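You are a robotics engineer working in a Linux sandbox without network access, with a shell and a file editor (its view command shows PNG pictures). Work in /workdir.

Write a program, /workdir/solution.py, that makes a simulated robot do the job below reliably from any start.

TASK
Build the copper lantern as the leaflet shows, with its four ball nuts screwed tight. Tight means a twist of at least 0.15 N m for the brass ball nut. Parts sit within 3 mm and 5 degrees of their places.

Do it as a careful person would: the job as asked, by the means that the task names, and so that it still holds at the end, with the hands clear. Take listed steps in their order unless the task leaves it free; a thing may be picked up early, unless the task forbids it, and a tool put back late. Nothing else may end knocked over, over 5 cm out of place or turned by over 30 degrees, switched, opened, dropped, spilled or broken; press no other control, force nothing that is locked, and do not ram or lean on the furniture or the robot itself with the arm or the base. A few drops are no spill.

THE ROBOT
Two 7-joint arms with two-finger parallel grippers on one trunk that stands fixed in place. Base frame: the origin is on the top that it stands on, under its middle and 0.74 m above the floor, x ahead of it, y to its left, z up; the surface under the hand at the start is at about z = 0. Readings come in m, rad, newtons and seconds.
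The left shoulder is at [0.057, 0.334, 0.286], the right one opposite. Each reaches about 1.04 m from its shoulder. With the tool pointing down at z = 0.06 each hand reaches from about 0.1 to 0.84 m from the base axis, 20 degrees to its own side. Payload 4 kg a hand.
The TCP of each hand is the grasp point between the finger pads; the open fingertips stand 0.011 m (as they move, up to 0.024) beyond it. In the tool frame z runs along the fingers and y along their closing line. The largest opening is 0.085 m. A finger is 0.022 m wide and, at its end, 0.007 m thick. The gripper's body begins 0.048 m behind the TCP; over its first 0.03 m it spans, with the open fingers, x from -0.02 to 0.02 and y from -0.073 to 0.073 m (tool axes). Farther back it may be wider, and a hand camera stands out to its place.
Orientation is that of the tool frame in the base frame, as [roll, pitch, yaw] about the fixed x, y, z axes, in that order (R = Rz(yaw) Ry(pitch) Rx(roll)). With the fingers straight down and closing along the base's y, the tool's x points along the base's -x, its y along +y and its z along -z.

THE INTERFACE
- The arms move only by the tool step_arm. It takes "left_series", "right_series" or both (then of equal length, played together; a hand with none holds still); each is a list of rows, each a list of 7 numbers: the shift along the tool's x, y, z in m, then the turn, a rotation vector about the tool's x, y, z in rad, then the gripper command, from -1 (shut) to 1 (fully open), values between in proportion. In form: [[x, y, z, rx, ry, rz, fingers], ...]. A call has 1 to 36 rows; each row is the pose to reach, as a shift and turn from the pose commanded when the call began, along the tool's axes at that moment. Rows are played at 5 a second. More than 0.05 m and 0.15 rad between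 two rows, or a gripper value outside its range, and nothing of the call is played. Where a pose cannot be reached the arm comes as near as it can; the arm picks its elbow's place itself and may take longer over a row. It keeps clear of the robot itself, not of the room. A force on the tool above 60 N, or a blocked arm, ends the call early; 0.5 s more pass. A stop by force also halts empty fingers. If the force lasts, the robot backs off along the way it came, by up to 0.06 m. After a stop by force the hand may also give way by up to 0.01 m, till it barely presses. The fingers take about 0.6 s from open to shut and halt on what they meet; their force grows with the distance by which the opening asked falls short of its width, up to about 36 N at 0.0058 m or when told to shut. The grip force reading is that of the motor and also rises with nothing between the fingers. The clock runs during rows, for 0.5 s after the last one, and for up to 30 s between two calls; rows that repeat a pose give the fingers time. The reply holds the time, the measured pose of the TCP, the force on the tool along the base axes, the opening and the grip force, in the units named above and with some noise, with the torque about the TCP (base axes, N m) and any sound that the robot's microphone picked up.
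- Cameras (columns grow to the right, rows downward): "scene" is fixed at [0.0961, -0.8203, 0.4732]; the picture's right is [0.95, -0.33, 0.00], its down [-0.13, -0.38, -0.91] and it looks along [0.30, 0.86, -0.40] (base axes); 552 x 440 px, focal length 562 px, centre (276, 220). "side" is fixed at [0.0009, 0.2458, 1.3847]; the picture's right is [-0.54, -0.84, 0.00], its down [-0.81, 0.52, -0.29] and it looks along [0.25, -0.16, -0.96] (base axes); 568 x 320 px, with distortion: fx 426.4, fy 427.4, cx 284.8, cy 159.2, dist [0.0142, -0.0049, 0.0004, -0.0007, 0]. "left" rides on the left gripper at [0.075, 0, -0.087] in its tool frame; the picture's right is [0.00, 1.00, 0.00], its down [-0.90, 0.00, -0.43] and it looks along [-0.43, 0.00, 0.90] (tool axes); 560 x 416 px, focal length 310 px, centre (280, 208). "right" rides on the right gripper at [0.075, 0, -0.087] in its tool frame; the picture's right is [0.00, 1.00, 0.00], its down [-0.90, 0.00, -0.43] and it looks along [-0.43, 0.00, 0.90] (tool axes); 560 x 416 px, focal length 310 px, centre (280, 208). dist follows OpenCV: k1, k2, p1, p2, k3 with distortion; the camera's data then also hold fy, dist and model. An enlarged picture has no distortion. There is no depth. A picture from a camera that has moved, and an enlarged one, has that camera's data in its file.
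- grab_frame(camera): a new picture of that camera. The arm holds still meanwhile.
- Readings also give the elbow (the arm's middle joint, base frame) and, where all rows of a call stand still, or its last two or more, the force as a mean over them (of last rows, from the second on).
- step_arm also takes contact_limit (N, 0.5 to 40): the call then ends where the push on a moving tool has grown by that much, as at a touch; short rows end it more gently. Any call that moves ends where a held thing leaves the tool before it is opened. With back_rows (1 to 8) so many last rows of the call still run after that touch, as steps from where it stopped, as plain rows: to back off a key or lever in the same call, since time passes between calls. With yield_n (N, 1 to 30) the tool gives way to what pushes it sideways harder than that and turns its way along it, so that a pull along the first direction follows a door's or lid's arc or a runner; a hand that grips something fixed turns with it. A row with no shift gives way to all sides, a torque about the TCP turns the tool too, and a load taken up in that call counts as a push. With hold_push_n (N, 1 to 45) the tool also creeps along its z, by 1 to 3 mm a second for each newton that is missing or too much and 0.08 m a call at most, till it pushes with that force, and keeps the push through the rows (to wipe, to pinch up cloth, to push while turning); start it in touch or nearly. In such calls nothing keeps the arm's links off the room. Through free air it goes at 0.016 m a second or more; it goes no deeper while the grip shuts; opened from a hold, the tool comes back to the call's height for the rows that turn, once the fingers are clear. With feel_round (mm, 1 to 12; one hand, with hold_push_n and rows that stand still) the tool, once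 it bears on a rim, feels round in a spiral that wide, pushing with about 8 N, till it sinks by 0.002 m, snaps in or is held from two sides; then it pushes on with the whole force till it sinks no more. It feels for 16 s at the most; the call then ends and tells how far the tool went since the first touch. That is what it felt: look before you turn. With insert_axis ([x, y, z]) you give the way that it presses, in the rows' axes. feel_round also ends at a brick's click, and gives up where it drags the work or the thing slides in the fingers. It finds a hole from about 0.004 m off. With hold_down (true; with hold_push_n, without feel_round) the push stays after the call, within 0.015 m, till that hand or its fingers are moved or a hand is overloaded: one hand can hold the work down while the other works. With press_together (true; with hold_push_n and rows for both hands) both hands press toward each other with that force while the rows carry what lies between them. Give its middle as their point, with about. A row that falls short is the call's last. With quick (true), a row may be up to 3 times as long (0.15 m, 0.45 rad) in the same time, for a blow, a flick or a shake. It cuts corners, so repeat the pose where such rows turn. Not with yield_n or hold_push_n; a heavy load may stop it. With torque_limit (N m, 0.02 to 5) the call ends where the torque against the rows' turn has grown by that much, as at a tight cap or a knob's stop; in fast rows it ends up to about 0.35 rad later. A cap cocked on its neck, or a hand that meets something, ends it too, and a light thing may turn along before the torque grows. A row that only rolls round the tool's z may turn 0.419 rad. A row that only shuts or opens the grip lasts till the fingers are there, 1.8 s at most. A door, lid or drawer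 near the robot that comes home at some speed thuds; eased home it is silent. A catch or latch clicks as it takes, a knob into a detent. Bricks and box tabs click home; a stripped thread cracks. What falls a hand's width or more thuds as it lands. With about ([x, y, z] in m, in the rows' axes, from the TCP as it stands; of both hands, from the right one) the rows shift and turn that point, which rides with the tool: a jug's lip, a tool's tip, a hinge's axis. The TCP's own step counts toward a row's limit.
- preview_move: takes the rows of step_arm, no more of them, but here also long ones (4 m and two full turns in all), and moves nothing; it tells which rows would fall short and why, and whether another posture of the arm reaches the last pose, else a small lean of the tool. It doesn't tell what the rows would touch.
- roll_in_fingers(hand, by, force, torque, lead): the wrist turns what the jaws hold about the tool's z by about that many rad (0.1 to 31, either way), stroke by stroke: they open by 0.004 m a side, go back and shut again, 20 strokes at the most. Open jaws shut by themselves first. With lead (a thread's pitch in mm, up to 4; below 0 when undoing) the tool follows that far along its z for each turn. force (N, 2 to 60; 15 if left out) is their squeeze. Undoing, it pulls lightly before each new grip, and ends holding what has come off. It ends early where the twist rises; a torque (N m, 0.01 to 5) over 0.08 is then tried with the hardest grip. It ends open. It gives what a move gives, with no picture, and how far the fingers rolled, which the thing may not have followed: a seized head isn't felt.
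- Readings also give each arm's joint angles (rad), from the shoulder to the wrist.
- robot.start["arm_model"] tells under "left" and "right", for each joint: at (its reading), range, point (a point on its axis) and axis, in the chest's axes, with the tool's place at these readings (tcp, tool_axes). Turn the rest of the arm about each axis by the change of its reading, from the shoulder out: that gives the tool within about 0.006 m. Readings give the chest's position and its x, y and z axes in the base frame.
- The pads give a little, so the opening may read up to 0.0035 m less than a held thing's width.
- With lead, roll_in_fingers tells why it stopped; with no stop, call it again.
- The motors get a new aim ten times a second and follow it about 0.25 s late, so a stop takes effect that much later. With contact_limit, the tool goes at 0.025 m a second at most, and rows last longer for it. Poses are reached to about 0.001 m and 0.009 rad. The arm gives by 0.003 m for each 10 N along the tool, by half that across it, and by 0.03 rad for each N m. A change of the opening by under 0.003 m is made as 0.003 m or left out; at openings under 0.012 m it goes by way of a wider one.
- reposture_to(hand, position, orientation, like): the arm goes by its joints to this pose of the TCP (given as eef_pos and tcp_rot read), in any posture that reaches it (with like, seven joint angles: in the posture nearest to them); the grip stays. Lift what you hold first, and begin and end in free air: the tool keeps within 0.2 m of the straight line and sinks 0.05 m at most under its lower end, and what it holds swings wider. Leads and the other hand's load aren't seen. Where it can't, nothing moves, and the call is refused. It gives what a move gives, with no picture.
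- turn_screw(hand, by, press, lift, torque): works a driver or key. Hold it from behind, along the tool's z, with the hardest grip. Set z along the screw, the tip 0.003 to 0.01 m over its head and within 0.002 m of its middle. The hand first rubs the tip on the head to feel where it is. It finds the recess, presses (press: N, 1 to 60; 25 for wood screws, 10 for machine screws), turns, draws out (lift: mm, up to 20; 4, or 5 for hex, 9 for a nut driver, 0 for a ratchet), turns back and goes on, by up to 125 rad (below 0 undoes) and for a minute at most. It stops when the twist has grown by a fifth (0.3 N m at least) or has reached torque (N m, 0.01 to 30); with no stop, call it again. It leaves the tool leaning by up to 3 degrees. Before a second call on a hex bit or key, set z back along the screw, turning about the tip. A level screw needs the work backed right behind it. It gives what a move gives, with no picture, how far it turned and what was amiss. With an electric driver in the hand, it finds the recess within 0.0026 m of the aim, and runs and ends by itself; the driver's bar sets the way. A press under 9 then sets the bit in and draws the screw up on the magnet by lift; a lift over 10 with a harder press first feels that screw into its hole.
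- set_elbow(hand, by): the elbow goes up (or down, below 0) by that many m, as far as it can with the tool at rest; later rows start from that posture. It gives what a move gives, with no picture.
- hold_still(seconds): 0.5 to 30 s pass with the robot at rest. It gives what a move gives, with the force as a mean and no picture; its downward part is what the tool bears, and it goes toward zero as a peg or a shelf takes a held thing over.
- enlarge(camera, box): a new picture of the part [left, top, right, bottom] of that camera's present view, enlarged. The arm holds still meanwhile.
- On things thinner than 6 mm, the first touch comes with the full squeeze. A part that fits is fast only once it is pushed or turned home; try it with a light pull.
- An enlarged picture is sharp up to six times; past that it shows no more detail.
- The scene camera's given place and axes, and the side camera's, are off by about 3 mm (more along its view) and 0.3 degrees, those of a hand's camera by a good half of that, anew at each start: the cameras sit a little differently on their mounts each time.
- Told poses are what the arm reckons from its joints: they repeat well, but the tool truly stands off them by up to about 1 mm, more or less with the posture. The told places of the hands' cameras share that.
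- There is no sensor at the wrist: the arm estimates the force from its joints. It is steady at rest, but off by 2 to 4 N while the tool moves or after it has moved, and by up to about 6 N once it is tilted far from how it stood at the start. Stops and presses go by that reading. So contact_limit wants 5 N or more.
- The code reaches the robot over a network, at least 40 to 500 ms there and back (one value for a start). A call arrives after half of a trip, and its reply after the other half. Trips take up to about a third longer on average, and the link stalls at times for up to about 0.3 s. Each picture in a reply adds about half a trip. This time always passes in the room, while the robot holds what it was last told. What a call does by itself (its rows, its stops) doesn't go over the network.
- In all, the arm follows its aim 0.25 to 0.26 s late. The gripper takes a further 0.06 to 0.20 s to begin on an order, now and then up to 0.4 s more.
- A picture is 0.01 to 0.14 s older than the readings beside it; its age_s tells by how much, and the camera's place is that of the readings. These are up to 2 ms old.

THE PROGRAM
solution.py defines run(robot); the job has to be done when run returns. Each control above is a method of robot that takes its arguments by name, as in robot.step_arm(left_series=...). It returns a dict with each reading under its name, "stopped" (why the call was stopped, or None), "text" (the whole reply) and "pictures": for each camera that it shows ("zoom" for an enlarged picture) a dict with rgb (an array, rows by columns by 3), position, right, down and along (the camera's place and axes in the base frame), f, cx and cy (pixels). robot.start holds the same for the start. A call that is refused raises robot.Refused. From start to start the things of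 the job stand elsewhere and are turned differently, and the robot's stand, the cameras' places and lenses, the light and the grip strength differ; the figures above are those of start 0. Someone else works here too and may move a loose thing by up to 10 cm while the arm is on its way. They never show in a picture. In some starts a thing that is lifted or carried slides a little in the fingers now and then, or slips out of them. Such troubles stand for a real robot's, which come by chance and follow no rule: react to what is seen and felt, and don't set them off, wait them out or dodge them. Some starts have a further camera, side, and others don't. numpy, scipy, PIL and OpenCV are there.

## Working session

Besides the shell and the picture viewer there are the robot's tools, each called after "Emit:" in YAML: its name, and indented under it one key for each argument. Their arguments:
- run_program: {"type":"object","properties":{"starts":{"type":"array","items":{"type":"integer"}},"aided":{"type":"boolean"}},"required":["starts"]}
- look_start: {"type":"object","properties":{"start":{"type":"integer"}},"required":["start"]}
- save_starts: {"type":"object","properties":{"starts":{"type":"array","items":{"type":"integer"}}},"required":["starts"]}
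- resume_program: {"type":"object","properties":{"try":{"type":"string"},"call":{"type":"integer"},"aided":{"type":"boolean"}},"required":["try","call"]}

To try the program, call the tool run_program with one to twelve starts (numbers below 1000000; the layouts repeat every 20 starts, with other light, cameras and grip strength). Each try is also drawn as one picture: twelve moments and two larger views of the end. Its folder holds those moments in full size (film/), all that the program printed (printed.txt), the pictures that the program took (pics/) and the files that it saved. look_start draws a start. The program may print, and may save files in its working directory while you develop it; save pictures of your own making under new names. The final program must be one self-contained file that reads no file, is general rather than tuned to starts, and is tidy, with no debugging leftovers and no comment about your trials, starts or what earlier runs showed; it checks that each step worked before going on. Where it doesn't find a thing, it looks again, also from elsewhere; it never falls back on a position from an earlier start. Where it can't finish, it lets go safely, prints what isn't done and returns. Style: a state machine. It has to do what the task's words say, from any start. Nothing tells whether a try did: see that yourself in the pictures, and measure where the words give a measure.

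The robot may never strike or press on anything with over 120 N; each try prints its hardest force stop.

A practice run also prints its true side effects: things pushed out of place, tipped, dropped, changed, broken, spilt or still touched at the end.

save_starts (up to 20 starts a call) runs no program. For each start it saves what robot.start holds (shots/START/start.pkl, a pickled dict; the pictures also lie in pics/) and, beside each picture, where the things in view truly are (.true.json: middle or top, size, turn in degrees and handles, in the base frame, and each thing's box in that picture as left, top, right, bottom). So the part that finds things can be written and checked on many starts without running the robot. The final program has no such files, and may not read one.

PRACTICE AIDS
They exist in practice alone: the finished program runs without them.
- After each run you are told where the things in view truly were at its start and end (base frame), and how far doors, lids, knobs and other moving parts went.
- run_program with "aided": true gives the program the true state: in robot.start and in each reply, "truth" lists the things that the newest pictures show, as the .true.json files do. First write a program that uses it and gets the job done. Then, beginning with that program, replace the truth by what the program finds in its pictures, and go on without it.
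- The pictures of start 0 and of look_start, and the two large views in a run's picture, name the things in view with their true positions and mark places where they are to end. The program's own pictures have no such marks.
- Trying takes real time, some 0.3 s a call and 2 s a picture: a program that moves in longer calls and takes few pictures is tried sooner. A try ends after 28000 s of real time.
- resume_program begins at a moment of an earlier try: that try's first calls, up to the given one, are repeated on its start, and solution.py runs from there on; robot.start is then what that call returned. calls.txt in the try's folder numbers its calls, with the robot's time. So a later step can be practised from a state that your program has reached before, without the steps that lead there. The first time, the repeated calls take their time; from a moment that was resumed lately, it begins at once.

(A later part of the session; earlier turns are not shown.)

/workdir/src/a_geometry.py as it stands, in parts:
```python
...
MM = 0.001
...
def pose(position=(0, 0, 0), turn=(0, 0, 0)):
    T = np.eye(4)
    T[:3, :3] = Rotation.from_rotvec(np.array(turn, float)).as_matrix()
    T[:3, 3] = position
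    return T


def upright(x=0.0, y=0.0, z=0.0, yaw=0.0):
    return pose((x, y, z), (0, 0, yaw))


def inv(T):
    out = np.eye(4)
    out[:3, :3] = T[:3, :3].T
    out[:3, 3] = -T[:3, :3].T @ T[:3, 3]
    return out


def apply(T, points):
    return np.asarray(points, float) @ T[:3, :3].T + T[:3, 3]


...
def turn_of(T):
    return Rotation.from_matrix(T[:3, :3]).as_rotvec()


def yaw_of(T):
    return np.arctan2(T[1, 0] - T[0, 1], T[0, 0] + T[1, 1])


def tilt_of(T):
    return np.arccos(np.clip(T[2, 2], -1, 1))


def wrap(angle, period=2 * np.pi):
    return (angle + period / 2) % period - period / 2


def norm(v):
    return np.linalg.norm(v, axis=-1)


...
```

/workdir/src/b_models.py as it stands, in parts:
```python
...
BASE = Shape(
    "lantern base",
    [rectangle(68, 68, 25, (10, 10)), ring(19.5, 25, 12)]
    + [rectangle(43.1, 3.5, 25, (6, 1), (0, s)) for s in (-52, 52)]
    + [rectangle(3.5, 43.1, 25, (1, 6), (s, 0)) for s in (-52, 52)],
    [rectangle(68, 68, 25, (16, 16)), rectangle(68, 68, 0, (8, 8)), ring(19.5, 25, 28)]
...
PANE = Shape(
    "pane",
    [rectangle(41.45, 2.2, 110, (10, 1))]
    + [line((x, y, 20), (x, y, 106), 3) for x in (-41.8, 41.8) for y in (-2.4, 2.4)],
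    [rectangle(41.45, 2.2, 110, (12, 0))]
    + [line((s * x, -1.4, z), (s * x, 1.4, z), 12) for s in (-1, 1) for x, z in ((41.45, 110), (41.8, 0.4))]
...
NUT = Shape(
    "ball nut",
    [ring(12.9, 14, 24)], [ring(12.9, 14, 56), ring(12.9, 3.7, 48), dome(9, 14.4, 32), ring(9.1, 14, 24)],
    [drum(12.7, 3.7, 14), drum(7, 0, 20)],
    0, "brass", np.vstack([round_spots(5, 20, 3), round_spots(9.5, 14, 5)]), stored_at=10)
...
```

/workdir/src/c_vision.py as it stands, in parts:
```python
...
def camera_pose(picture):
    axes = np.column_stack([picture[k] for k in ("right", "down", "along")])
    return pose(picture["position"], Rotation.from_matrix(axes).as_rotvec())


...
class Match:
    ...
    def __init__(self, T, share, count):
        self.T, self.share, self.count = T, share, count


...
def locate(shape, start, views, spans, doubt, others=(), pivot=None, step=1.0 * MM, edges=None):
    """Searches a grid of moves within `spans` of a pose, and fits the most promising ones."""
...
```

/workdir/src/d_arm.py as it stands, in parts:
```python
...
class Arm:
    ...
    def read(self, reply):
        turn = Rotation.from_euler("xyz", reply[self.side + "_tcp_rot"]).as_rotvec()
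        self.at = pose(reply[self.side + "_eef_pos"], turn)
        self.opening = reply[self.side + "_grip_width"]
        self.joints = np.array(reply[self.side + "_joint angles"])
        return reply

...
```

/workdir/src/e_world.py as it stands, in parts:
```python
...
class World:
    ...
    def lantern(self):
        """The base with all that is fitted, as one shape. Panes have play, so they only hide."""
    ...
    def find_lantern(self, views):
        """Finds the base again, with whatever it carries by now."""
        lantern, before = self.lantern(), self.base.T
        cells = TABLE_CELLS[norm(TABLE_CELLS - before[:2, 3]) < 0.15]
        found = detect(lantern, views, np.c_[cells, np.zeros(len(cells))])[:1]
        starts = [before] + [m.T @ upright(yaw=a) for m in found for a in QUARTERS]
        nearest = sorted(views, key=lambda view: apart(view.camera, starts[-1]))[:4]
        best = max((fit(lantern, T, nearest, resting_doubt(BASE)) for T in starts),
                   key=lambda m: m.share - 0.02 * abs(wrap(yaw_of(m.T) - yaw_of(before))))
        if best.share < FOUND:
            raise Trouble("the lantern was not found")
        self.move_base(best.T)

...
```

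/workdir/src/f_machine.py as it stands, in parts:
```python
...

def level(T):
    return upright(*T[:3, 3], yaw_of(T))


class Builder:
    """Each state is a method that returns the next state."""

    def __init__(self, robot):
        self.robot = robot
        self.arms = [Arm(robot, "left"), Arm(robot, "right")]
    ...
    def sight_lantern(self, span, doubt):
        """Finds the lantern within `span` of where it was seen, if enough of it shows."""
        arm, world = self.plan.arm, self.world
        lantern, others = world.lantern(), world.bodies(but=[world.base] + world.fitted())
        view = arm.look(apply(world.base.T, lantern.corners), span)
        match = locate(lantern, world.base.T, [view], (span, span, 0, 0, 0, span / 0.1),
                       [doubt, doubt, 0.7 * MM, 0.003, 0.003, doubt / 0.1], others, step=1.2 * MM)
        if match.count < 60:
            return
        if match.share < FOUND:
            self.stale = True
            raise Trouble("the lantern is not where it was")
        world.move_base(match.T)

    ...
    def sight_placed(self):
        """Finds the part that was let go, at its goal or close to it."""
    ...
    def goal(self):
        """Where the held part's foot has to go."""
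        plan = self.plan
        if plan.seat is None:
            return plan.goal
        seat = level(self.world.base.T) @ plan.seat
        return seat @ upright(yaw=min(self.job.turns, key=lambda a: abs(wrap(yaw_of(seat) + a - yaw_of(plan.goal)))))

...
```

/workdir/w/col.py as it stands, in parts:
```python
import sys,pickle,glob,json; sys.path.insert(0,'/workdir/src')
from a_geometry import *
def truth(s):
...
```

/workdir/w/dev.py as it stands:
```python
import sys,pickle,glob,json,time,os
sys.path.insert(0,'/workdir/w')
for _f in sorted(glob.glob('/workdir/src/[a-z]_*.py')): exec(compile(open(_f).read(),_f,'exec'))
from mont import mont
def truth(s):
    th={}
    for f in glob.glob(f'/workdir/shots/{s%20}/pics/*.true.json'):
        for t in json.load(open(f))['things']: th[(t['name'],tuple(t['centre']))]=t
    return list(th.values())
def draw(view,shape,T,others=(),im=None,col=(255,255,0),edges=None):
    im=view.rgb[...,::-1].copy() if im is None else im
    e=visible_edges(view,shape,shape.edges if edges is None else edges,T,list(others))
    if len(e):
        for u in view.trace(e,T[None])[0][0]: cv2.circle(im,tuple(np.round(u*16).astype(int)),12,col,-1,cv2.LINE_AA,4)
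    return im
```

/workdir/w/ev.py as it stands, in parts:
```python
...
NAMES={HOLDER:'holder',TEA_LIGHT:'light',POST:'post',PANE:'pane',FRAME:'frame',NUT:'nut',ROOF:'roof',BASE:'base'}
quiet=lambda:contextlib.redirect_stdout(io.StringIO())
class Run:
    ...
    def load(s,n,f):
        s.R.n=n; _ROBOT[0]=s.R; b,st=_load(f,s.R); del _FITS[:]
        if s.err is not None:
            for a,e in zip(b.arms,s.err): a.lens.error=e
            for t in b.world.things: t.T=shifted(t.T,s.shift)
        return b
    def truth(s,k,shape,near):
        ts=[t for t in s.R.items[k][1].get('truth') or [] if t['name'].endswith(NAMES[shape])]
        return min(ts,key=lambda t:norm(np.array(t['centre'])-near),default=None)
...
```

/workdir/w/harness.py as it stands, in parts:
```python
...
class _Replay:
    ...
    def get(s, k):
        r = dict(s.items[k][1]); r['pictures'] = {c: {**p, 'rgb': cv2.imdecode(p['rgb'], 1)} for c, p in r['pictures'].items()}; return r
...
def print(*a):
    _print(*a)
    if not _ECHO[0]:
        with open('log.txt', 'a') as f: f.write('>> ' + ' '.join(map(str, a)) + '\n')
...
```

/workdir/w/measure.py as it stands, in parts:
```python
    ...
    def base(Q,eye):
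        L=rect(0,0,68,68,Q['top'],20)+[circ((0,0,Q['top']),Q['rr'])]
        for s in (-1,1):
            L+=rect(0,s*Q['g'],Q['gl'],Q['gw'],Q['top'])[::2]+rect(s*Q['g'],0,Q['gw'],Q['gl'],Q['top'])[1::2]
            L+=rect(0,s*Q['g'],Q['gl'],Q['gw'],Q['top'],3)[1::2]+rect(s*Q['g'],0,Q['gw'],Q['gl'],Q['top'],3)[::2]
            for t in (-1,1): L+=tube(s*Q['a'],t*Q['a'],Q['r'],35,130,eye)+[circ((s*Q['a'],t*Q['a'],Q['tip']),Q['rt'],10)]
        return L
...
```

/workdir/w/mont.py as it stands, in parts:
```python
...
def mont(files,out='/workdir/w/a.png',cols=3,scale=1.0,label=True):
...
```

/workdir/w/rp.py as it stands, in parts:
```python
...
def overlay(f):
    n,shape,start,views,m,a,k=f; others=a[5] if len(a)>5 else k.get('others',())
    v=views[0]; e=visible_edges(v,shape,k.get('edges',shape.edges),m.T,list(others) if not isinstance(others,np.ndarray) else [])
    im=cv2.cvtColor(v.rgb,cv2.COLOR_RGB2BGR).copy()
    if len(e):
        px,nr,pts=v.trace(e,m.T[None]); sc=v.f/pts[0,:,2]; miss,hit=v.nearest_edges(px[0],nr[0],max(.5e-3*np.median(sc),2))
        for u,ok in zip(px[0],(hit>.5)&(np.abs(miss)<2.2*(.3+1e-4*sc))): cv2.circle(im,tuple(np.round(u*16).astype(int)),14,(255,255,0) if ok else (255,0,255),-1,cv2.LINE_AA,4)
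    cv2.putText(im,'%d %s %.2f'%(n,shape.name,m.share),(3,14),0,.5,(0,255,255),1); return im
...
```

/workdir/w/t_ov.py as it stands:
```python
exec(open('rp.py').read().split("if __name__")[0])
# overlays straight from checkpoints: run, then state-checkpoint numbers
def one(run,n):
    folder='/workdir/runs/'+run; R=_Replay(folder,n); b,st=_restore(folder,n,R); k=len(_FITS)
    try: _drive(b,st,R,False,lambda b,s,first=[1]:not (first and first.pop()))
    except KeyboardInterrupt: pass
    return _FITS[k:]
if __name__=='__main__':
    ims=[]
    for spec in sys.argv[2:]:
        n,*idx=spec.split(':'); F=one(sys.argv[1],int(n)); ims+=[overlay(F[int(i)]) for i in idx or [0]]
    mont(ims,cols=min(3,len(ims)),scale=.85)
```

```bash
cd /workdir/w; cat > t_lan.py <<'E'
exec(open('ev.py').read())
from collections import defaultdict
S=defaultdict(list); bad=[]
only=sys.argv[1].split(',') if sys.argv[1]!='all' else None
def true_base(r,k):
    for j in range(k,0,-1):
        ts=[t for t in r.R.items[j][1].get('truth') or [] if t['name']=='lantern base']
        if ts: return upright(*ts[0]['centre'][:2],0,np.radians(ts[0]['yaw'])),ts[0]['tilt']
for run in sys.argv[2:] or ['012_start%d'%s for s in range(8)]:
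    r=Run(run)
    for i,(n,st,f) in enumerate(r.cks[:-1]):
        if st not in('ALIGN','INSERT','CHECK'): continue
        pics=[k for k in range(n+1,r.cks[i+1][0]+1) if r.R.items[k][0]=='enlarge']
        b=r.load(n,f)
        if b.plan.seat is None or only and NAMES[b.job.shape] not in only: continue
        for k,(span,doubt),tag in {'ALIGN':list(zip(pics[1:],[(7,10),(1.2,.7)],['high','low'])),'INSERT':list(zip(pics,[(2.4,1)],['seated'])),'CHECK':list(zip(pics[:1],[(6,5)],['check']))}[st]:
            b=r.load(n,f); arm=b.plan.arm; arm.read(r.R.items[k-1][1]); r.R.n=k-1
            if b.held is not None: b.plan.thing.T=arm.at@b.held
            T,tilt=true_base(r,k)
            if tilt: continue
            err=''
            with quiet():
                try: b.sight_lantern(span*MM,doubt*MM)
                except Trouble as e: err='LOST'
            m=_FITS[-1][4]; e=np.r_[(m.T-T)[:3,3]*1e3,np.degrees(wrap(yaw_of(m.T)-yaw_of(T),np.pi/2))]
            S[NAMES[b.job.shape],tag].append([m.share,m.count,norm(e[:2])])
            if m.share<.6 or norm(e[:2])>2.2 or abs(e[3])>1.2: print(run[4:],k,NAMES[b.job.shape],tag,'%.2f/%d'%(m.share,m.count),e,err,'prior',(_FITS[-1][2]-T)[:2,3]*1e3); bad.append(_FITS[-1])
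for k,v in S.items():
    v=np.array(v); print(k,len(v),'share',np.percentile(v[:,0],[0,10,50]),'count',np.percentile(v[:,1],[0,50]),'err',np.percentile(v[:,2],[50,100]))
if bad: mont([overlay(f) for f in bad[::len(bad)//9+1]],cols=3,scale=.8)
E
time python3 t_lan.py all
```

```text
Traceback (most recent call last):
  File "/workdir/w/t_lan.py", line 17, in <module>
    b=r.load(n,f); arm=b.plan.arm; arm.read(r.R.items[k-1][1]); r.R.n=k-1
                                   ~~~~~~~~^^^^^^^^^^^^^^^^^^^
  File "/workdir/src/d_arm.py", line 62, in read
    turn = Rotation.from_euler("xyz", reply[self.side + "_tcp_rot"]).as_rotvec()
                                      ~~~~~^^^^^^^^^^^^^^^^^^^^^^^^
KeyError: 'left_tcp_rot'

real	0m0.430s
user	0m0.578s
sys	0m0.040s
```

```bash
cd /workdir/w; cat >> ev.py <<'E'
    def reading(s,k):
        return next(s.R.items[j][1] for j in range(k,-1,-1) if 'left_tcp_rot' in s.R.items[j][1])
E
sed -i 's/arm.read(r.R.items\[k-1\]\[1\])/arm.read(r.reading(k))/' t_lan.py; time python3 t_lan.py all
```

```text
start0 495 nut check 0.56/328 [ 3.62 -1.85 -2.6  -0.29]  prior [ 0.5  -0.27]
start1 298 pane low 0.44/421 [-0.9  -1.17 -0.13 -3.15] LOST prior [-1.19 -0.99]
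start1 314 pane seated 0.32/189 [-3.1   2.71  1.82  0.66] LOST prior [-2.03  0.98]
start2 321 pane seated 0.40/382 [-0.14 -0.1  -2.57  0.07] LOST prior [-0.58 -0.25]
start2 325 pane check 0.26/698 [-3.27  5.24 -3.36  2.13] LOST prior [-0.28 -2.46]
start3 288 pane high 0.53/447 [ 1.98 -0.35  1.07 -0.04]  prior [ 0.94 -0.05]
start3 294 pane high 0.33/573 [ 1.84  1.61  0.71 -0.39] LOST prior [2.58 0.95]
start3 302 pane high 0.24/838 [ 1.2  -0.84  0.86 -2.85] LOST prior [ 7.22 -4.75]
start4 282 pane seated 0.46/113 [ 4.27  2.36  1.92 -0.06]  prior [1.15 0.97]
start4 286 pane check 0.30/423 [ 8.68  5.57  1.42 -0.19] LOST prior [3.79 2.33]
start4 302 pane high 0.14/460 [11.49  4.81  1.17  3.97] LOST prior [8.34 5.68]
start5 273 pane check 0.40/538 [0.55 0.88 1.54 2.44] LOST prior [-2.13 -0.32]
start6 393 pane high 0.41/610 [-3.78  3.05 -2.75  0.82] LOST prior [-1.95  0.94]
start7 292 pane high 0.33/647 [-1.59  6.05 -3.35 -0.79] LOST prior [0.44 1.47]
('holder', 'high') 9 share [0.9  0.9  0.95] count [300. 377.] err [0.83 1.36]
('holder', 'low') 9 share [0.8  0.82 0.85] count [189. 201.] err [0.85 1.23]
('holder', 'seated') 8 share [0.8  0.81 0.84] count [191. 199.] err [0.72 1.27]
('holder', 'check') 8 share [0.88 0.92 0.95] count [366.  398.5] err [0.92 1.52]
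('light', 'high') 8 share [0.86 0.89 0.92] count [393. 404.] err [0.63 1.5 ]
('light', 'low') 8 share [0.89 0.9  0.9 ] count [250. 254.] err [0.65 1.49]
('light', 'seated') 8 share [0.85 0.85 0.89] count [241.  246.5] err [0.58 1.35]
('light', 'check') 8 share [0.88 0.89 0.91] count [415. 417.] err [0.82 1.74]
('post', 'high') 32 share [0.78 0.82 0.86] count [401.  540.5] err [0.88 1.92]
('post', 'seated') 32 share [0.71 0.77 0.84] count [180.  337.5] err [0.7  1.37]
('post', 'check') 32 share [0.79 0.82 0.85] count [402.  489.5] err [0.74 1.32]
('pane', 'high') 55 share [0.14 0.59 0.79] count [260. 562.] err [ 0.85 12.46]
('pane', 'low') 38 share [0.44 0.71 0.78] count [172.  356.5] err [0.68 1.97]
('pane', 'seated') 28 share [0.32 0.56 0.76] count [113. 359.] err [0.68 4.88]
('pane', 'check') 27 share [0.26 0.57 0.75] count [423. 626.] err [ 0.86 10.31]
('frame', 'high') 4 share [0.75 0.77 0.8 ] count [357. 377.] err [1.16 1.19]
('frame', 'seated') 4 share [0.69 0.7  0.74] count [133. 138.] err [0.85 1.09]
('frame', 'check') 4 share [0.79 0.79 0.81] count [207.  208.5] err [0.99 1.07]
('nut', 'high') 17 share [0.64 0.65 0.73] count [257. 415.] err [0.78 2.12]
('nut', 'seated') 12 share [0.66 0.72 0.8 ] count [171.  295.5] err [0.97 1.69]
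('nut', 'check') 10 share [0.56 0.73 0.8 ] count [320.  370.5] err [1.1  4.06]
('roof', 'high') 1 share [0.82 0.82 0.82] count [372. 372.] err [1.52 1.52]
('roof', 'seated') 1 share [0.82 0.82 0.82] count [317. 317.] err [1.59 1.59]
('roof', 'check') 1 share [0.87 0.87 0.87] count [373. 373.] err [1.85 1.85]
real	0m37.527s
user	0m37.322s
sys	0m0.380s
```

View /workdir/w/a.png

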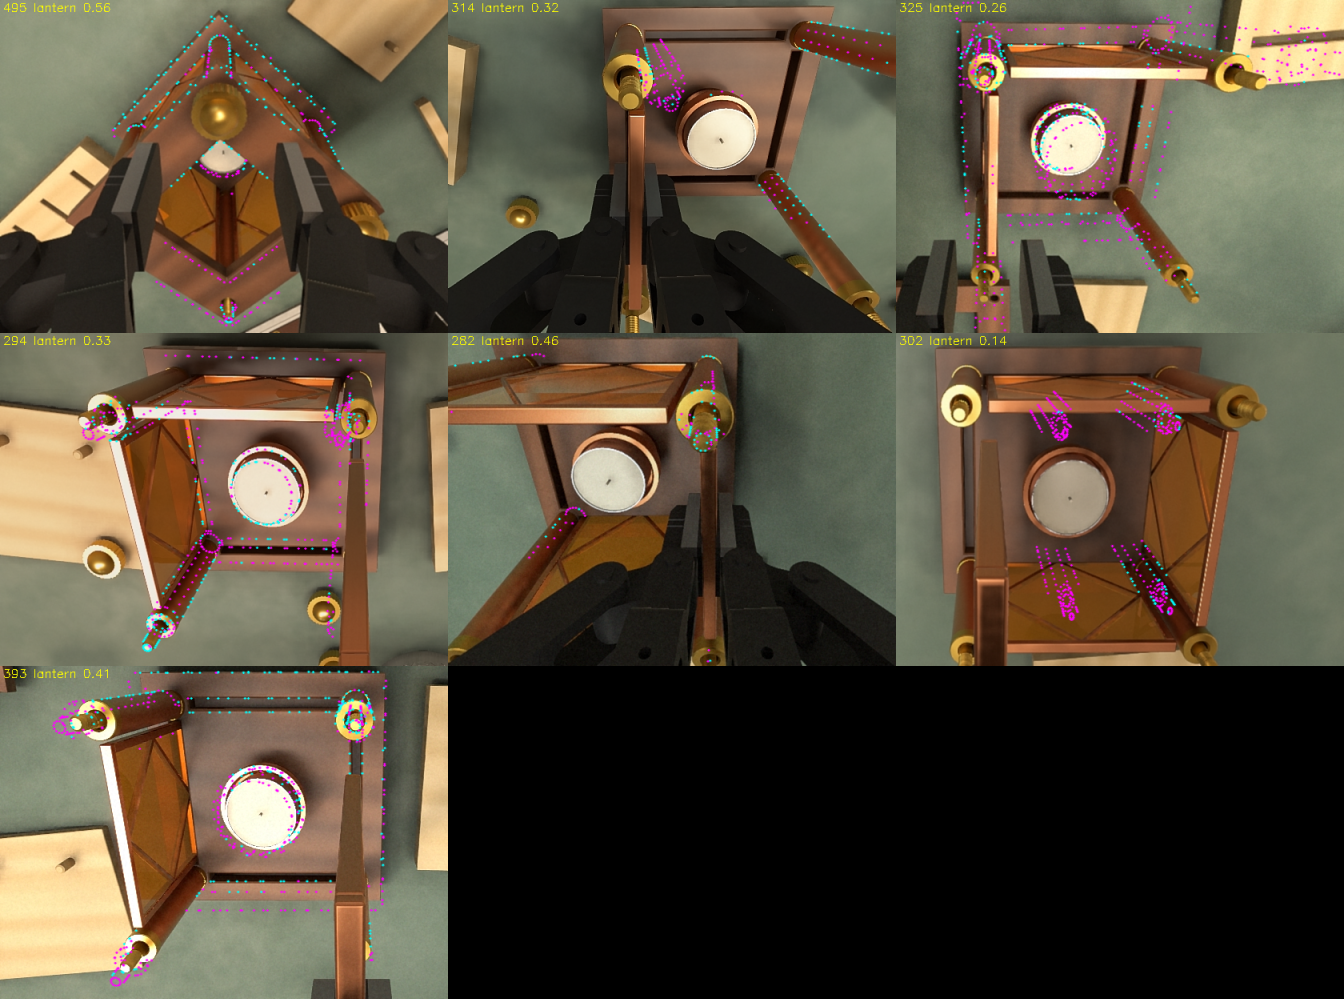

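```bash
cd /workdir/w; cat > t2.py <<'E'
exec(open('ev.py').read())
for run,k in [(0,495),(1,298),(1,314),(2,321),(2,325),(3,294),(3,302),(4,282),(4,286),(4,302),(5,273),(6,393),(7,292)]:
    r=Run('012_start%d'%run); n,st,f=[c for c in r.cks if c[0]<k][-1]; b=r.load(n,f); arm=b.plan.arm; arm.read(r.reading(k))
    p=r.R.get(k)['pictures']['zoom']; D=inv(arm.at@arm.lens.mount)@camera_pose(p)
    T=b.world.base.T
    print(run,k,st,D[:3,3]*1e3,turn_of(D)*1e3,'f',p['f'],'base z,tilt',T[2,3]*1e3,tilt_of(T)*1e3, [t['tilt'] for t in r.R.items[k][1]['truth'] if t['name']=='lantern base'])
E
python3 t2.py; python3 lg.py 012_start4 270 304 | cut -c1-170
```

```text
0 495 CHECK [-0.32 -0.35 -0.33] [-1.62 -0.01  0.54] f 457.9 base z,tilt -1.5144706793613354 0.0 [0]
1 298 ALIGN [ 0.31 -0.05  0.01] [-0.49  1.37  0.52] f 373.7 base z,tilt -0.055604292323231455 26.63857262290385 [0]
1 314 INSERT [ 0.32 -0.04 -0.28] [ 0.13  0.93 -1.06] f 366.1 base z,tilt 1.747130291813465 236.57772730365457 [0]
2 321 INSERT [0.57 0.02 0.41] [-0.21  1.52  2.09] f 367.3 base z,tilt -1.711478001055042 0.0 [0]
2 325 CHECK [0.77 0.   0.16] [-1.    1.57  2.35] f 491.6 base z,tilt -3.162623706216262 0.0 [0]
3 294 ALIGN [ 1.16 -0.48 -0.23] [-0.43 -1.25 -0.11] f 617.6 base z,tilt 0.7680449843484118 0.0 [0]
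3 302 ALIGN [ 1.65 -0.22 -0.2 ] [-0.32 -1.62 -0.29] f 628.8 base z,tilt 0.7691392535806827 0.0 [0]
4 282 INSERT [ 0.93 -0.13  0.08] [ 0.01 -1.1  -0.7 ] f 366.9 base z,tilt 1.4503407247360733 100.46179761182995 [0]
4 286 CHECK [ 1.32 -0.21 -0.07] [ 0.34 -1.51 -0.18] f 552.7 base z,tilt 1.51400896776582 173.61485782428312 [0]
4 302 ALIGN [0.36 0.12 0.39] [ -0.65   2.92 -10.18] f 774.8 base z,tilt 1.1618518763577985 299.1589265960822 [0]
5 273 CHECK [-0.6   0.71 -0.25] [ 0.69 -1.15  0.63] f 539.4 base z,tilt 1.4697252288419365 0.0 [0]
6 393 ALIGN [0.5  1.04 0.93] [-5.01 -0.6  -0.02] f 696.9 base z,tilt -2.6372449180417394 0.0 [0]
7 292 ALIGN [-0.55  0.38 -0.04] [-1.03 -0.5   0.07] f 696.9 base z,tilt -2.9710653968059826 0.0 [0]
#270 t=626 ALIGN
 #271 fit pane 0.97/67 [-0.2 -0.2 0.0] [0 2 -1]  TRUE pane(396,60,229 y85 t0)
 #271 l pane 0.88/67 [5.6 0.4 -5.7] [-4 40 -1]
 #272 l lantern 0.82/414 [-0.3 1.1 -0.6] [-0 -0 -3]
 #277 l lantern 0.71/225 [0.7 0.6 -0.4] [2 -2 -0]  TRUE pane(398,59,87 y85 t0)
#280 t=646 INSERT
 #281 row 21 (left hand): touch
 touched True at -1.6 mm
 #282 l lantern 0.66/109 [1.5 2.5 -0.0] [-1 2 8]  TRUE pane(397,60,69 y85 t0)
#282 t=651 RELEASE
#284 t=656 CHECK
 #286 l lantern 0.57/427 [3.7 4.2 0.3] [1 0 0]
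 #287 l pane 0.87/60 [-1.6 -0.1 -0.3] [-22 5 9]
 #287 l pane 0.97/60 [-0.9 -5.5 0.8] [-15 22 -6]
 off [-1.5 -1.8 0.3] 0.02338014959859037
#287 t=658 CHOOSE
#289 t=667 APPROACH pane right cost 0.1 lean 0 [378.9 -227.3 5.6]
 #292 l pane 0.99/113 [-0.3 -1.7 0.9] [3 1 4]
#295 t=685 GRASP
 #296 l pane 0.97/102 [0.0 0.1 -0.7] [3 -0 4]
#298 t=689 CARRY
#300 t=697 ALIGN
 #301 fit pane 1.00/67 [-0.1 0.0 -0.5] [-1 -3 -1]  TRUE pane(303,74,231 y85 t0)
 #301 l pane 1.00/67 [-0.1 0.0 -3.6] [-1 -3 -1]
 #302 l lantern 0.30/461 [4.3 -0.0 0.2] [0 -0 32]
>> ALIGN: the lantern is not where it was
#302 t=697 RECOVER
#302 t=697 PUT_BACK
#302 t=697 CARRY
#303 t=703 ALIGN
 #304 fit pane 1.00/67 [0.2 -0.1 0.1] [2 3 -0]  TRUE pane(381,-226,231 y0 t0)
 #304 l pane 1.00/67 [0.2 -0.1 -2.8] [2 3 -0]
```

```bash
cd /workdir; python3 - <<'E'
import re
def sub(f,a,b,n=1):
    s=open(f).read(); assert s.count(a)>=1,(f,a); open(f,'w').write(s.replace(a,b) if n==0 else s.replace(a,b,n))
sub('src/c_vision.py','self.T, self.share, self.count = T, share, count','self.T, self.share, self.count = pose(T[:3, 3], turn_of(T)), share, count')
sub('src/a_geometry.py','''def tilt_of(T):''','''def level(T):
    return upright(*T[:3, 3], yaw_of(T))


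def grounded(T):
    return upright(*T[:2, 3], 0, yaw_of(T))


def tilt_of(T):''')
sub('src/f_machine.py','''def level(T):
    return upright(*T[:3, 3], yaw_of(T))


''','')
sub('src/f_machine.py','match = locate(lantern, world.base.T, [view]','match = locate(lantern, grounded(world.base.T), [view]')
sub('src/e_world.py','lantern, before = self.lantern(), self.base.T','lantern, before = self.lantern(), grounded(self.base.T)')
E
cat > w/sub.py <<'E'
def sub(f,a,b):
    f='/workdir/src/'+{'a':'a_geometry','b':'b_models','c':'c_vision','d':'d_arm','e':'e_world','f':'f_machine'}[f]+'.py'
    s=open(f).read(); assert s.count(a)==1,(f,a,s.count(a)); open(f,'w').write(s.replace(a,b))
E
cd w; python3 t_lan.py pane,frame,nut,roof
```

```text
start1 298 pane low 0.43/425 [-0.94 -1.17 -0.13 -3.28] LOST prior [-1.19 -0.99]
('pane', 'high') 55 share [0.73 0.76 0.8 ] count [482. 563.] err [0.7  2.07]
('pane', 'low') 38 share [0.43 0.72 0.79] count [293.  374.5] err [0.67 2.1 ]
('pane', 'seated') 28 share [0.65 0.71 0.78] count [271. 360.] err [0.72 2.01]
('pane', 'check') 27 share [0.71 0.73 0.78] count [542. 632.] err [0.67 1.88]
('frame', 'high') 4 share [0.76 0.77 0.8 ] count [358. 377.] err [1.03 1.21]
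('frame', 'seated') 4 share [0.69 0.69 0.72] count [133. 138.] err [0.71 0.87]
('frame', 'check') 4 share [0.79 0.79 0.8 ] count [208.  209.5] err [0.99 1.06]
('nut', 'high') 17 share [0.64 0.66 0.77] count [255. 415.] err [0.88 2.13]
('nut', 'seated') 12 share [0.66 0.72 0.8 ] count [171.  295.5] err [0.85 1.85]
('nut', 'check') 10 share [0.73 0.74 0.81] count [318.  369.5] err [0.95 1.45]
('roof', 'high') 1 share [0.82 0.82 0.82] count [372. 372.] err [1.48 1.48]
('roof', 'seated') 1 share [0.83 0.83 0.83] count [312. 312.] err [1.44 1.44]
('roof', 'check') 1 share [0.86 0.86 0.86] count [373. 373.] err [1.68 1.68]
```

```bash
cd /workdir/w; cat > t_chk.py <<'E'
exec(open('ev.py').read())
from collections import defaultdict
S=defaultdict(list); bad=[]
only=sys.argv[1].split(',') if sys.argv[1]!='all' else None
for run in sys.argv[2:] or ['012_start%d'%s for s in range(8)]:
    r=Run(run)
    for i,(n,st,f) in enumerate(r.cks[:-1]):
        if st!='CHECK': continue
        pics=[k for k in range(n+1,r.cks[i+1][0]+1) if r.R.items[k][0]=='enlarge']
        b=r.load(n,f); sh=b.job.shape
        if b.plan.seat is None or only and NAMES[sh] not in only or len(pics)<2: continue
        arm=b.plan.arm; arm.read(r.reading(pics[0])); r.R.n=pics[0]-1
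        b.world.base.T=grounded(b.world.base.T); b.plan.thing.T=b.goal()
        with quiet():
            try: b.sight_lantern(6*MM,5*MM); T=b.sight_placed()
            except Trouble as e: T=None
        F=_FITS[1:]; goal=b.goal(); t=r.truth(pics[1],sh,apply(goal,sh.middle))
        if T is None: print(run[4:],n,NAMES[sh],'LOST',[f[4].share for f in F]); bad+=F[:1]; continue
        ds=[(inv(goal)@f[4].T) for f in F]; offs=[(apply(D,sh.middle)-sh.middle)*1e3 for D in ds]
        d=(apply(inv(goal)@T,sh.middle)-sh.middle)*1e3
        S[NAMES[sh]].append([F[0][4].share,F[-1][4].share-F[0][4].share,*d,np.degrees(tilt_of(T))])
        if norm(d)>1.5 or t and t['tilt'] or F[0][4].share<.7: print(run[4:],n,NAMES[sh],*['%.2f/%d %s t%.1f |'%(f[4].share,f[4].count,o.round(1),np.degrees(tilt_of(D))) for f,o,D in zip(F,offs,ds)],'true tilt',t and t['tilt']); bad+=F[:1]
for k,v in S.items():
    v=np.array(v); print(k,len(v),'share',np.percentile(v[:,0],[0,10,50]),'gain',v[:,1].max().round(2),'median',np.median(v[:,2:],0),'max',np.abs(v[:,2:]).max(0))
if bad: mont([overlay(f) for f in bad[::len(bad)//9+1]],cols=3,scale=.8)
E
time python3 t_chk.py all
```

```text
start0 347 pane 0.87/91 [ 2.  -0.3  2.7] t1.6 | 0.93/91 [-1.4 -0.6  2.5] t1.2 | true tilt 0
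start0 378 pane 0.69/72 [ 0.3  2.3 -0.1] t0.5 | 0.95/89 [-2.4  5.1 -2.1] t2.3 | true tilt 3
start1 112 light 1.00/84 [-0.2 -1.8 -0.8] t0.2 | 1.00/85 [-0.3 -1.8 -1.1] t0.1 | true tilt 0
start1 274 pane 0.54/92 [-0.1  1.7 -0.1] t0.1 | 0.93/86 [-3.4  3.9 -3.2] t3.6 | true tilt 3
start2 295 pane 0.64/66 [ 1.5  1.7 -0.1] t0.5 | 0.91/92 [-5.9  5.7 -5.6] t4.5 | true tilt 3
start2 369 pane 0.74/74 [0.  1.7 0. ] t0.1 | 0.88/87 [-4.4  5.  -4.3] t3.6 | true tilt 3
start5 218 pane 0.69/68 [0.1 0.8 0. ] t0.4 | 0.83/96 [ 3.6  3.5 -3.2] t3.1 | true tilt 3
start6 98 light 0.99/84 [-1.  -0.8 -0.8] t0.2 | 1.00/85 [-1.  -0.9 -1.1] t0.1 | true tilt 0
holder 8 share [0.96 0.97 0.98] gain 0.0 median [-0.01  0.06 -0.03  0.06] max [0.67 0.71 0.09 0.13]
light 8 share [0.98 0.98 1.  ] gain 0.01 median [-0.52 -0.31 -0.68  0.21] max [1.04 1.77 0.79 0.28]
post 32 share [0.87 0.91 0.94] gain 0.06 median [-0.26 -0.16  0.3   0.56] max [0.86 1.09 0.63 0.88]
pane 26 share [0.54 0.69 0.94] gain 0.4 median [-0.14  0.24  0.25  0.46] max [5.93 5.75 5.62 4.55]
frame 4 share [0.94 0.94 0.95] gain 0.01 median [-0.51  0.09 -0.2   0.23] max [0.95 0.86 0.27 0.26]
nut 10 share [0.88 0.89 0.92] gain 0.01 median [-0.01  0.16 -0.22  0.12] max [0.95 1.45 0.53 0.18]
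roof 1 share [0.96 0.96 0.96] gain 0.0 median [-0.59  0.48 -0.32  0.74] max [0.59 0.48 0.32 0.74]
real	0m21.497s
user	0m21.528s
sys	0m0.168s
```

```bash
cd /workdir/w; cat > t2.py <<'E'
exec(open('ev.py').read())
for s in range(8):
    r=Run('012_start%d'%s)
    for i,(n,st,f) in enumerate(r.cks[:-2]):
        if st!='RELEASE': continue
        b=r.load(n,f)
        if b.job.shape is not PANE or b.plan.seat is None: continue
        arm=b.plan.arm; sd=arm.side; A=arm.at[:3,:3]
        rs=[r.reading(k) for k in (n-2,n-1,n+1)]
        F=[A.T@np.array(x[sd+'_ft_force']) for x in rs]; P=[A.T@np.array(x[sd+'_eef_pos'])*1e3 for x in rs]
        pics=[k for k in range(n+1,n+8) if k in r.R.items and r.R.items[k][0]=='enlarge']
        t=r.truth(pics[0],PANE,apply(arm.at@b.held,PANE.middle))
        print(s,n,'tilt',t['tilt'],'F',(F[1]-F[2]).round(1),'move',(P[2]-P[1]).round(1),'tool tilt',(turn_of(inv(level(b.world.base.T)@b.plan.seat)@arm.at@b.held)[:2]*1e3).round(),'open',round(rs[2][sd+'_grip_width']*1e3))
E
python3 t2.py
```

```text
0 228 tilt 0 F [0.6 0.9 0.2] move [-0.8 -0.4 -0.1] tool tilt [-6.  2.] open 21
0 290 tilt 0 F [ 0.3  0.1 -0.3] move [-0.  -0.   0.1] tool tilt [-1. -0.] open 21
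0 318 tilt 0 F [ 0.   0.4 -0.8] move [-0.5 -0.8  0.2] tool tilt [ 0. -4.] open 21
0 345 tilt 0 F [ 0.1  0.  -0.3] move [0. 0. 0.] tool tilt [ 1. -1.] open 21
0 376 tilt 3 F [ 0.3 -0.4 -0.3] move [-0.3  0.3  0.1] tool tilt [-0. -2.] open 21
0 406 tilt 0 F [-0.3  0.5 -0.3] move [-0.1 -0.   0.1] tool tilt [ 2. -4.] open 21
1 272 tilt 3 F [ 0.9 -0.1 -1.4] move [-1.   0.1 -0.3] tool tilt [8. 7.] open 21
2 269 tilt 0 F [1.  0.2 0.3] move [ 0.2  0.1 -0.1] tool tilt [ -0. -11.] open 21
2 293 tilt 3 F [ 1.1 -0.4 -0.2] move [-1.2  0.4  0.1] tool tilt [-4. -4.] open 21
2 321 tilt 2 F [-0.  -0.9 -1.1] move [0.6 0.8 0.4] tool tilt [ 6. 17.] open 21
2 367 tilt 3 F [ 1.3 -0.9  0.1] move [-1.3  0.2  0.2] tool tilt [ -4. -11.] open 21
3 242 tilt 0 F [ 0.3 -1.  -0.3] move [-0.6  1.  -0. ] tool tilt [-7.  3.] open 21
3 270 tilt 0 F [-0.1 -0.2 -0.5] move [0. 0. 0.] tool tilt [-1.  1.] open 21
3 354 tilt 0 F [ 0.2 -0.4 -0.5] move [-0.4  0.9  0.4] tool tilt [5. 1.] open 21
3 381 tilt 0 F [-0.5 -0.5 -0.9] move [0. 0. 0.] tool tilt [1. 6.] open 21
4 219 tilt 0 F [-2.4 -0.5 -0.5] move [-0.9 -0.  -0.4] tool tilt [4. 0.] open 21
4 250 tilt 0 F [ 0.4 -0.2 -0.8] move [-0.1  0.5  0.2] tool tilt [ 0. -1.] open 21
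4 282 tilt 0 F [-0.  -0.5 -0.4] move [-0.  -0.1  0.1] tool tilt [-1.  1.] open 21
4 354 tilt 0 F [-0.2 -0.1 -0.3] move [-0.  -0.1  0.1] tool tilt [-2.  2.] open 21
5 216 tilt 3 F [-0.   1.  -0.7] move [-0.7  0.3  0.2] tool tilt [ 1. -0.] open 21
5 242 tilt 0 F [ 0.9 -0.3 -0.6] move [ 0.1  0.1 -0. ] tool tilt [ 4. -3.] open 21
5 269 tilt 0 F [ 0.   0.1 -0.9] move [ 0.6 -0.8 -0.1] tool tilt [3. 6.] open 21
5 330 tilt 0 F [ 0.3  0.3 -1.4] move [ 0.6 -0.7  0.1] tool tilt [4. 3.] open 21
5 360 tilt 0 F [ 0.   0.1 -0.6] move [-1.1  0.3 -0.1] tool tilt [ 8. -3.] open 21
6 254 tilt 0 F [ 0.2  0.2 -0.3] move [-0.1 -0.   0. ] tool tilt [-0. -3.] open 21
7 231 tilt 0 F [-0.2 -0.7 -0.4] move [-0.1  0.   0. ] tool tilt [ 1. -1.] open 21
7 262 tilt 0 F [-0.4  0.3 -0.6] move [-0.9  0.4 -0. ] tool tilt [-10.  -8.] open 21
```

```bash
cd /workdir/w; cat > t_nut.py <<'E'
exec(open('ev.py').read())
import re
for run in sys.argv[1:]:
    r=Run(run)
    for i,(n,st,f) in enumerate(r.cks[:-1]):
        if st!='SCREW': continue
        b=r.load(n,f); sd=b.plan.arm.side; out=[]; z0=b.plan.arm.at[2,3]
        for k in range(n+1,r.cks[i+1][0]+1):
            name,x=r.R.items[k]
            if name!='roll_in_fingers' or 'refused' in x: continue
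            out.append('%.1f%s z%.1f'%(x['fingers rolled'],'T' if 'torque asked' in (x['stopped'] or '') else '?'+(x['stopped'] or '')[:25] if x['stopped'] else '',(x[sd+'_eef_pos'][2]-z0)*1e3))
        ks=[k for k in range(r.cks[i+1][0],r.cks[i+1][0]+8) if k in r.R.items and r.R.items[k][0]=='enlarge']
        g=b.goal(); t0=r.truth(n,NUT,g[:3,3]); t=r.truth(ks[0],NUT,g[:3,3]) if ks else None; b0=r.truth(n,BASE,g[:3,3]); b1=r.truth(ks[0],BASE,g[:3,3]) if ks else None
        info=''
        if t and t0 and b0 and b1 and norm(np.array(t['centre'])-g[:3,3])<.02: info='nut yaw %+d foot %.0f base moved %.0f mm %d deg'%(np.degrees(wrap(np.radians(t0['yaw']-b0['yaw']-t['yaw']+b1['yaw']))),t['foot_top_z'][0]*1e3,norm(np.array(b0['centre'])-b1['centre'])*1e3,b1['yaw']-b0['yaw'])
        print(run[4:],n,sd[0],' | '.join(out),info)
E
python3 t_nut.py 012_start{0,3,4,5,7}; grep -h roll_in ../runs/012_start5/log.txt | head -4 | cut -c1-400
```

```text
start0 458 r 15.9 z-2.3 | 15.7 z-4.9 | 6.5T z-6.6 | 0.0T z-6.8 nut yaw +36 foot 136 base moved 2 mm -1 deg
start0 487 l 16.8 z-3.5 | 15.7 z-6.2 | 5.7T z-7.4 | 1.0T z-7.7 nut yaw +38 foot 136 base moved 1 mm 0 deg
start3 434 l 15.7 z-1.8 | 9.2 z-1.4 | 9.8 z-2.3 | 3.5T z-2.2 | 0.4T z-2.3 
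start3 464 r 15.4 z-1.2 | 15.7 z-4.4 | 6.9T z-6.7 | 2.0 z-7.2 | 0.0T z-6.9 | 1.0T z-7.0 nut yaw +36 foot 136 base moved 1 mm 0 deg
start3 520 r 15.2 z-2.2 | 15.7 z-4.6 | 6.9T z-6.6 | 1.1T z-7.1 nut yaw +35 foot 136 base moved 1 mm 0 deg
start4 433 r 16.4 z-3.3 | 12.6 z-5.1 | 8.8T z-6.4 | 2.0 z-6.7 | 8.0 z-6.6 | 0.0T z-6.8 | 2.0 z-7.2 | 2.3T z-7.2 | 1.6T z-6.9 nut yaw +40 foot 136 base moved 4 mm -1 deg
start4 473 l 16.4 z-3.4 | 15.7 z-5.2 | 5.8T z-6.1 | 2.0 z-6.2 | 0.0T z-6.2 | 2.0 z-6.2 | 5.8T z-6.2 | 2.0 z-6.0 | 6.7T z-6.2 | 2.0 z-6.5 | 1.6T z-6.9 | 2.0 z-6.8 | 1.3T z-7.3 | 2.0 z-7.7 | 7.9?the grip shut on nothing z-7.2 
start4 532 r 16.2 z-1.2 | 12.6 z-2.1 | 12.6 z-4.2 | 3.9T z-3.5 | 2.0 z-3.2 | 0.0T z-3.2 | 2.0 z-3.1 | 7.7T z-3.1 | 2.0 z-3.1 | 4.5 z-3.4 | 0.0T z-3.5 | 2.0 z-3.7 | 13.3 z-3.8 
start5 408 r 16.2 z-3.7 | 12.6 z-5.7 | 8.8T z-7.2 | 2.0 z-7.4 | 0.0T z-7.6 | 2.0 z-8.5 | 0.0T z-8.6 | 0.0T z-8.6 nut yaw +45 foot 136 base moved 1 mm 0 deg
start5 438 r 15.2 z-3.1 | 15.7 z-5.7 | 7.0T z-7.5 | 2.0 z-7.8 | 1.2T z-7.6 | 2.0 z-7.6 | 2.1T z-7.8 | 1.1T z-7.7 nut yaw +53 foot 136 base moved 3 mm -1 deg
start5 473 l 16.4 z-2.7 | 15.7 z-5.4 | 12.6 z-6.9 | 3.0T z-6.8 | 0.4T z-7.0 
start5 501 l 16.1 z-3.1 | 15.7 z-6.0 | 8.4 z-7.4 | 0.0T z-7.8 | 2.0 z-7.8 | 1.2T z-7.4 | 1.4T z-7.4 nut yaw +47 foot 136 base moved 1 mm 0 deg
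  #409 roll_in_fingers: fingers rolled: 16.232 | strokes: 6
  #410 roll_in_fingers: fingers rolled: 12.566 | strokes: 5
  #411 roll_in_fingers: fingers rolled: 8.849 | strokes: 5 | stopped: the twist at the wrist rose to the torque asked for
  #412 roll_in_fingers: fingers rolled: 2.007 | strokes: 4
```

```bash
cd /workdir/w; cat t_stock.py; python3 lg.py 012_start3 525 700 '>>|APPROACH|CHOOSE|preview' | cut -c1-250; python3 lg.py 012_start2 0 130 '>>|APPROACH|preview' | cut -c1-250;  python3 lg.py 012_start6 0 330 '>>|APPROACH|preview' | cut -c1-200
```

```text
from dev import *
np.set_printoptions(precision=2,suppress=True,linewidth=200)
ims=[]
for s in (1,3,11,14):
    d=pickle.load(open(f'/workdir/shots/{s}/start.pkl','rb'))
    class R: start=d
    arms={side:Arm(R,side) for side in ('left','right')}
    V=pickle.load(open(f'/workdir/runs/006_start{s}/survey.pkl','rb'))
    views=[View(p,arms[side].lens,camera_pose(p)@inv(arms[side].lens.mount),.085) for side,p,at in V]; tr=truth(s); print('==',s)
    W=World(); t=time.time()
    W.base=Thing(BASE,detect(BASE,views,np.c_[TABLE_CELLS,np.zeros(len(TABLE_CELLS))])[0].T); W.things.append(W.base)
    W.find_parts(views); t0=time.time(); T0=W.base.T; W.base.T=upright(.05,.03,0,.3)@T0@upright(); W.base.T[:2,3]=T0[:2,3]+(.05,.06); W.find_lantern(views); print('refind',(W.base.T-T0)[:3,3]*1e3,yaw_of(inv(T0)@W.base.T),time.time()-t0)
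    t1=time.time(); W.map_room(views); print('times',t1-t,time.time()-t1)
    P=np.array([t['centre'][:2] for t in tr]); print(' '.join('%s(%.0f,z%.0f)'%(th.shape.name[:4],1e3*norm(P-th.T[:2,3]).min(),th.T[2,3]*1e3) for th in W.things))
    h=(W.room<0).sum(2)*VOXEL; im=cv2.applyColorMap(np.clip(h/.3*255,0,255).astype(np.uint8),cv2.COLORMAP_JET); im=cv2.resize(im,None,fx=4,fy=4,interpolation=0)
    for th in W.things: cv2.polylines(im,[cv2.convexHull(((th.corners-TABLE_CORNER)[:,1::-1]/VOXEL*4).astype(np.int32))],True,(255,255,255))
    ims.append(im[::-1,::-1])
    for job in LEAFLET:
        t=time.time(); out=[]
        for k in range(len(job.seats)):
            pl=Planner(W,list(arms.values()),job).all_plans()
            if not pl: out.append('NONE'); th=W.loose(job.shape)[0]; th.seat=W.free_seats(job)[0]; th.T=W.base.T@th.seat; continue
            p=pl[0]; out.append("%s/%.1f/%.0f"%(p.arm.side[0],p.cost,np.degrees(lean_of(p.grip))))
            if p.seat is None: out.append("@"+str(p.goal[:2,3])); p.thing.T=p.goal; p.thing.stagings+=1; p=Planner(W,list(arms.values()),job).all_plans()[0]; out.append("%s/%.1f"%(p.arm.side[0],p.cost))
            p.thing.seat=p.seat; p.thing.T=W.base.T@p.seat
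        print('  ',job.shape.name,*out,'%.1fs'%(time.time()-t))
cv2.imwrite('a.png',np.vstack([np.hstack(ims[:2]),np.hstack(ims[2:])]))
#529 t=1803 CHOOSE
 #534 preview_move: left hand would fall short: row 12 (row 12: the arm would meet the other arm; short by 0.0 m and 0.0 rad; another posture of the arm reaches the last pose)
 #535 preview_move: left hand would fall short: row 12, 13, 14, 15 (row 12: the arm would meet the other arm; short by 0.0 m and 0.0 rad; another posture of the arm reaches the last pose)
>> CHOOSE: neither arm can move the ball nut
#554 t=1853 CHOOSE
#555 t=1853 APPROACH ball nut right cost 64.3 lean 0 [543.4 -211.4 -0.1]
>> APPROACH: the ball nut is not where it was
#579 t=1912 CHOOSE
 #581 preview_move: left hand would fall short: row 6, 7, 8, 9, 10, 11, 12 (row 6: the arm would meet the other arm; short by 0.0 m and 0.017 rad; another posture of the arm reaches the last pose)
 #582 preview_move: left hand would fall short: row 6, 7, 8, 9, 10, 11, 12, 13 (row 6: the arm would meet the other arm; short by 0.009 m and 0.0 rad; another posture of the arm reaches the last pose)
>> CHOOSE: neither arm can move the ball nut
#603 t=1963 CHOOSE
#604 t=1963 APPROACH ball nut right cost 64.3 lean 0 [537.3 -185.2 0.0]
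>> APPROACH: the ball nut is not where it was
#630 t=2030 CHOOSE
 #632 preview_move: left hand would fall short: row 6, 7, 8, 9, 10, 11, 12 (row 6: the arm would meet the other arm; short by 0.011 m and 0.017 rad; another posture of the arm reaches the last pose)
 #633 preview_move: left hand would fall short: row 6, 7, 8, 9, 10, 11, 12, 13 (row 6: the arm would meet the other arm; short by 0.011 m and 0.0 rad; another posture of the arm reaches the last pose)
>> CHOOSE: neither arm can move the ball nut
#654 t=2085 CHOOSE
#655 t=2085 APPROACH ball nut right cost 7.3 lean -10 staging [280.1 -107.0 9.8]
>> APPROACH: the ball nut is not where it was
#679 t=2138 CHOOSE
 #681 preview_move: left hand would fall short: row 6, 7, 8, 9, 10, 11, 12 (row 6: the arm would meet the other arm; short by 0.011 m and 0.017 rad; another posture of the arm reaches the last pose)
 #682 preview_move: left hand would fall short: row 6, 7, 8, 9, 10, 11, 12, 13 (row 6: the arm would meet the other arm; short by 0.011 m and 0.0 rad; another posture of the arm reaches the last pose)
>> CHOOSE: neither arm can move the ball nut
>> Not done: 1 x ball nut
>> Not done: 1 x roof
#46 t=139 APPROACH candle holder right cost 0.2 lean 0 [484.5 -174.5 -0.1]
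#73 t=199 APPROACH tea light left cost 6.2 lean 10 staging [289.1 -356.8 0.1]
#92 t=249 APPROACH tea light left cost 1.2 lean 0 [380. -100. 0.]
>> GRASP: the tea light is not where it was
#123 t=331 APPROACH tea light left cost 1.2 lean 0 [333.3 -129.1 0.1]
#44 t=116 APPROACH candle holder left cost 0.4 lean 0 [152.6 -243.5 -0.0]
#74 t=191 APPROACH tea light right cost 1.2 lean 0 [292.1 -528.5 -0.1]
#102 t=247 APPROACH post right cost 0.5 lean 0 [400.8 -741.6 10.1]
>> APPROACH: the post is not where it was
#129 t=301 APPROACH post right cost 0.5 lean 0 [208.8 208.0 10.0]
#154 t=368 APPROACH post left cost 0.5 lean 0 [221.4 104.9 9.8]
#180 t=421 APPROACH post left cost 0.5 lean 0 [227.5 53.1 9.9]
#206 t=482 APPROACH post right cost 0.5 lean 0 [215.2 156.5 9.8]
#232 t=540 APPROACH pane left cost 0.5 lean 0 [287.3 -208.1 5.8]
#261 t=604 APPROACH pane right cost 0.5 lean 0 [287.9 -255.5 5.5]
>> INSERT: the pane stopped 11 mm above its seat
>> INSERT: the pane stopped 11 mm above its seat
>> INSERT: the pane stopped 11 mm above its seat
#323 t=738 APPROACH pane right cost 0.6 lean 0 [288.1 -255.8 6.1]
```

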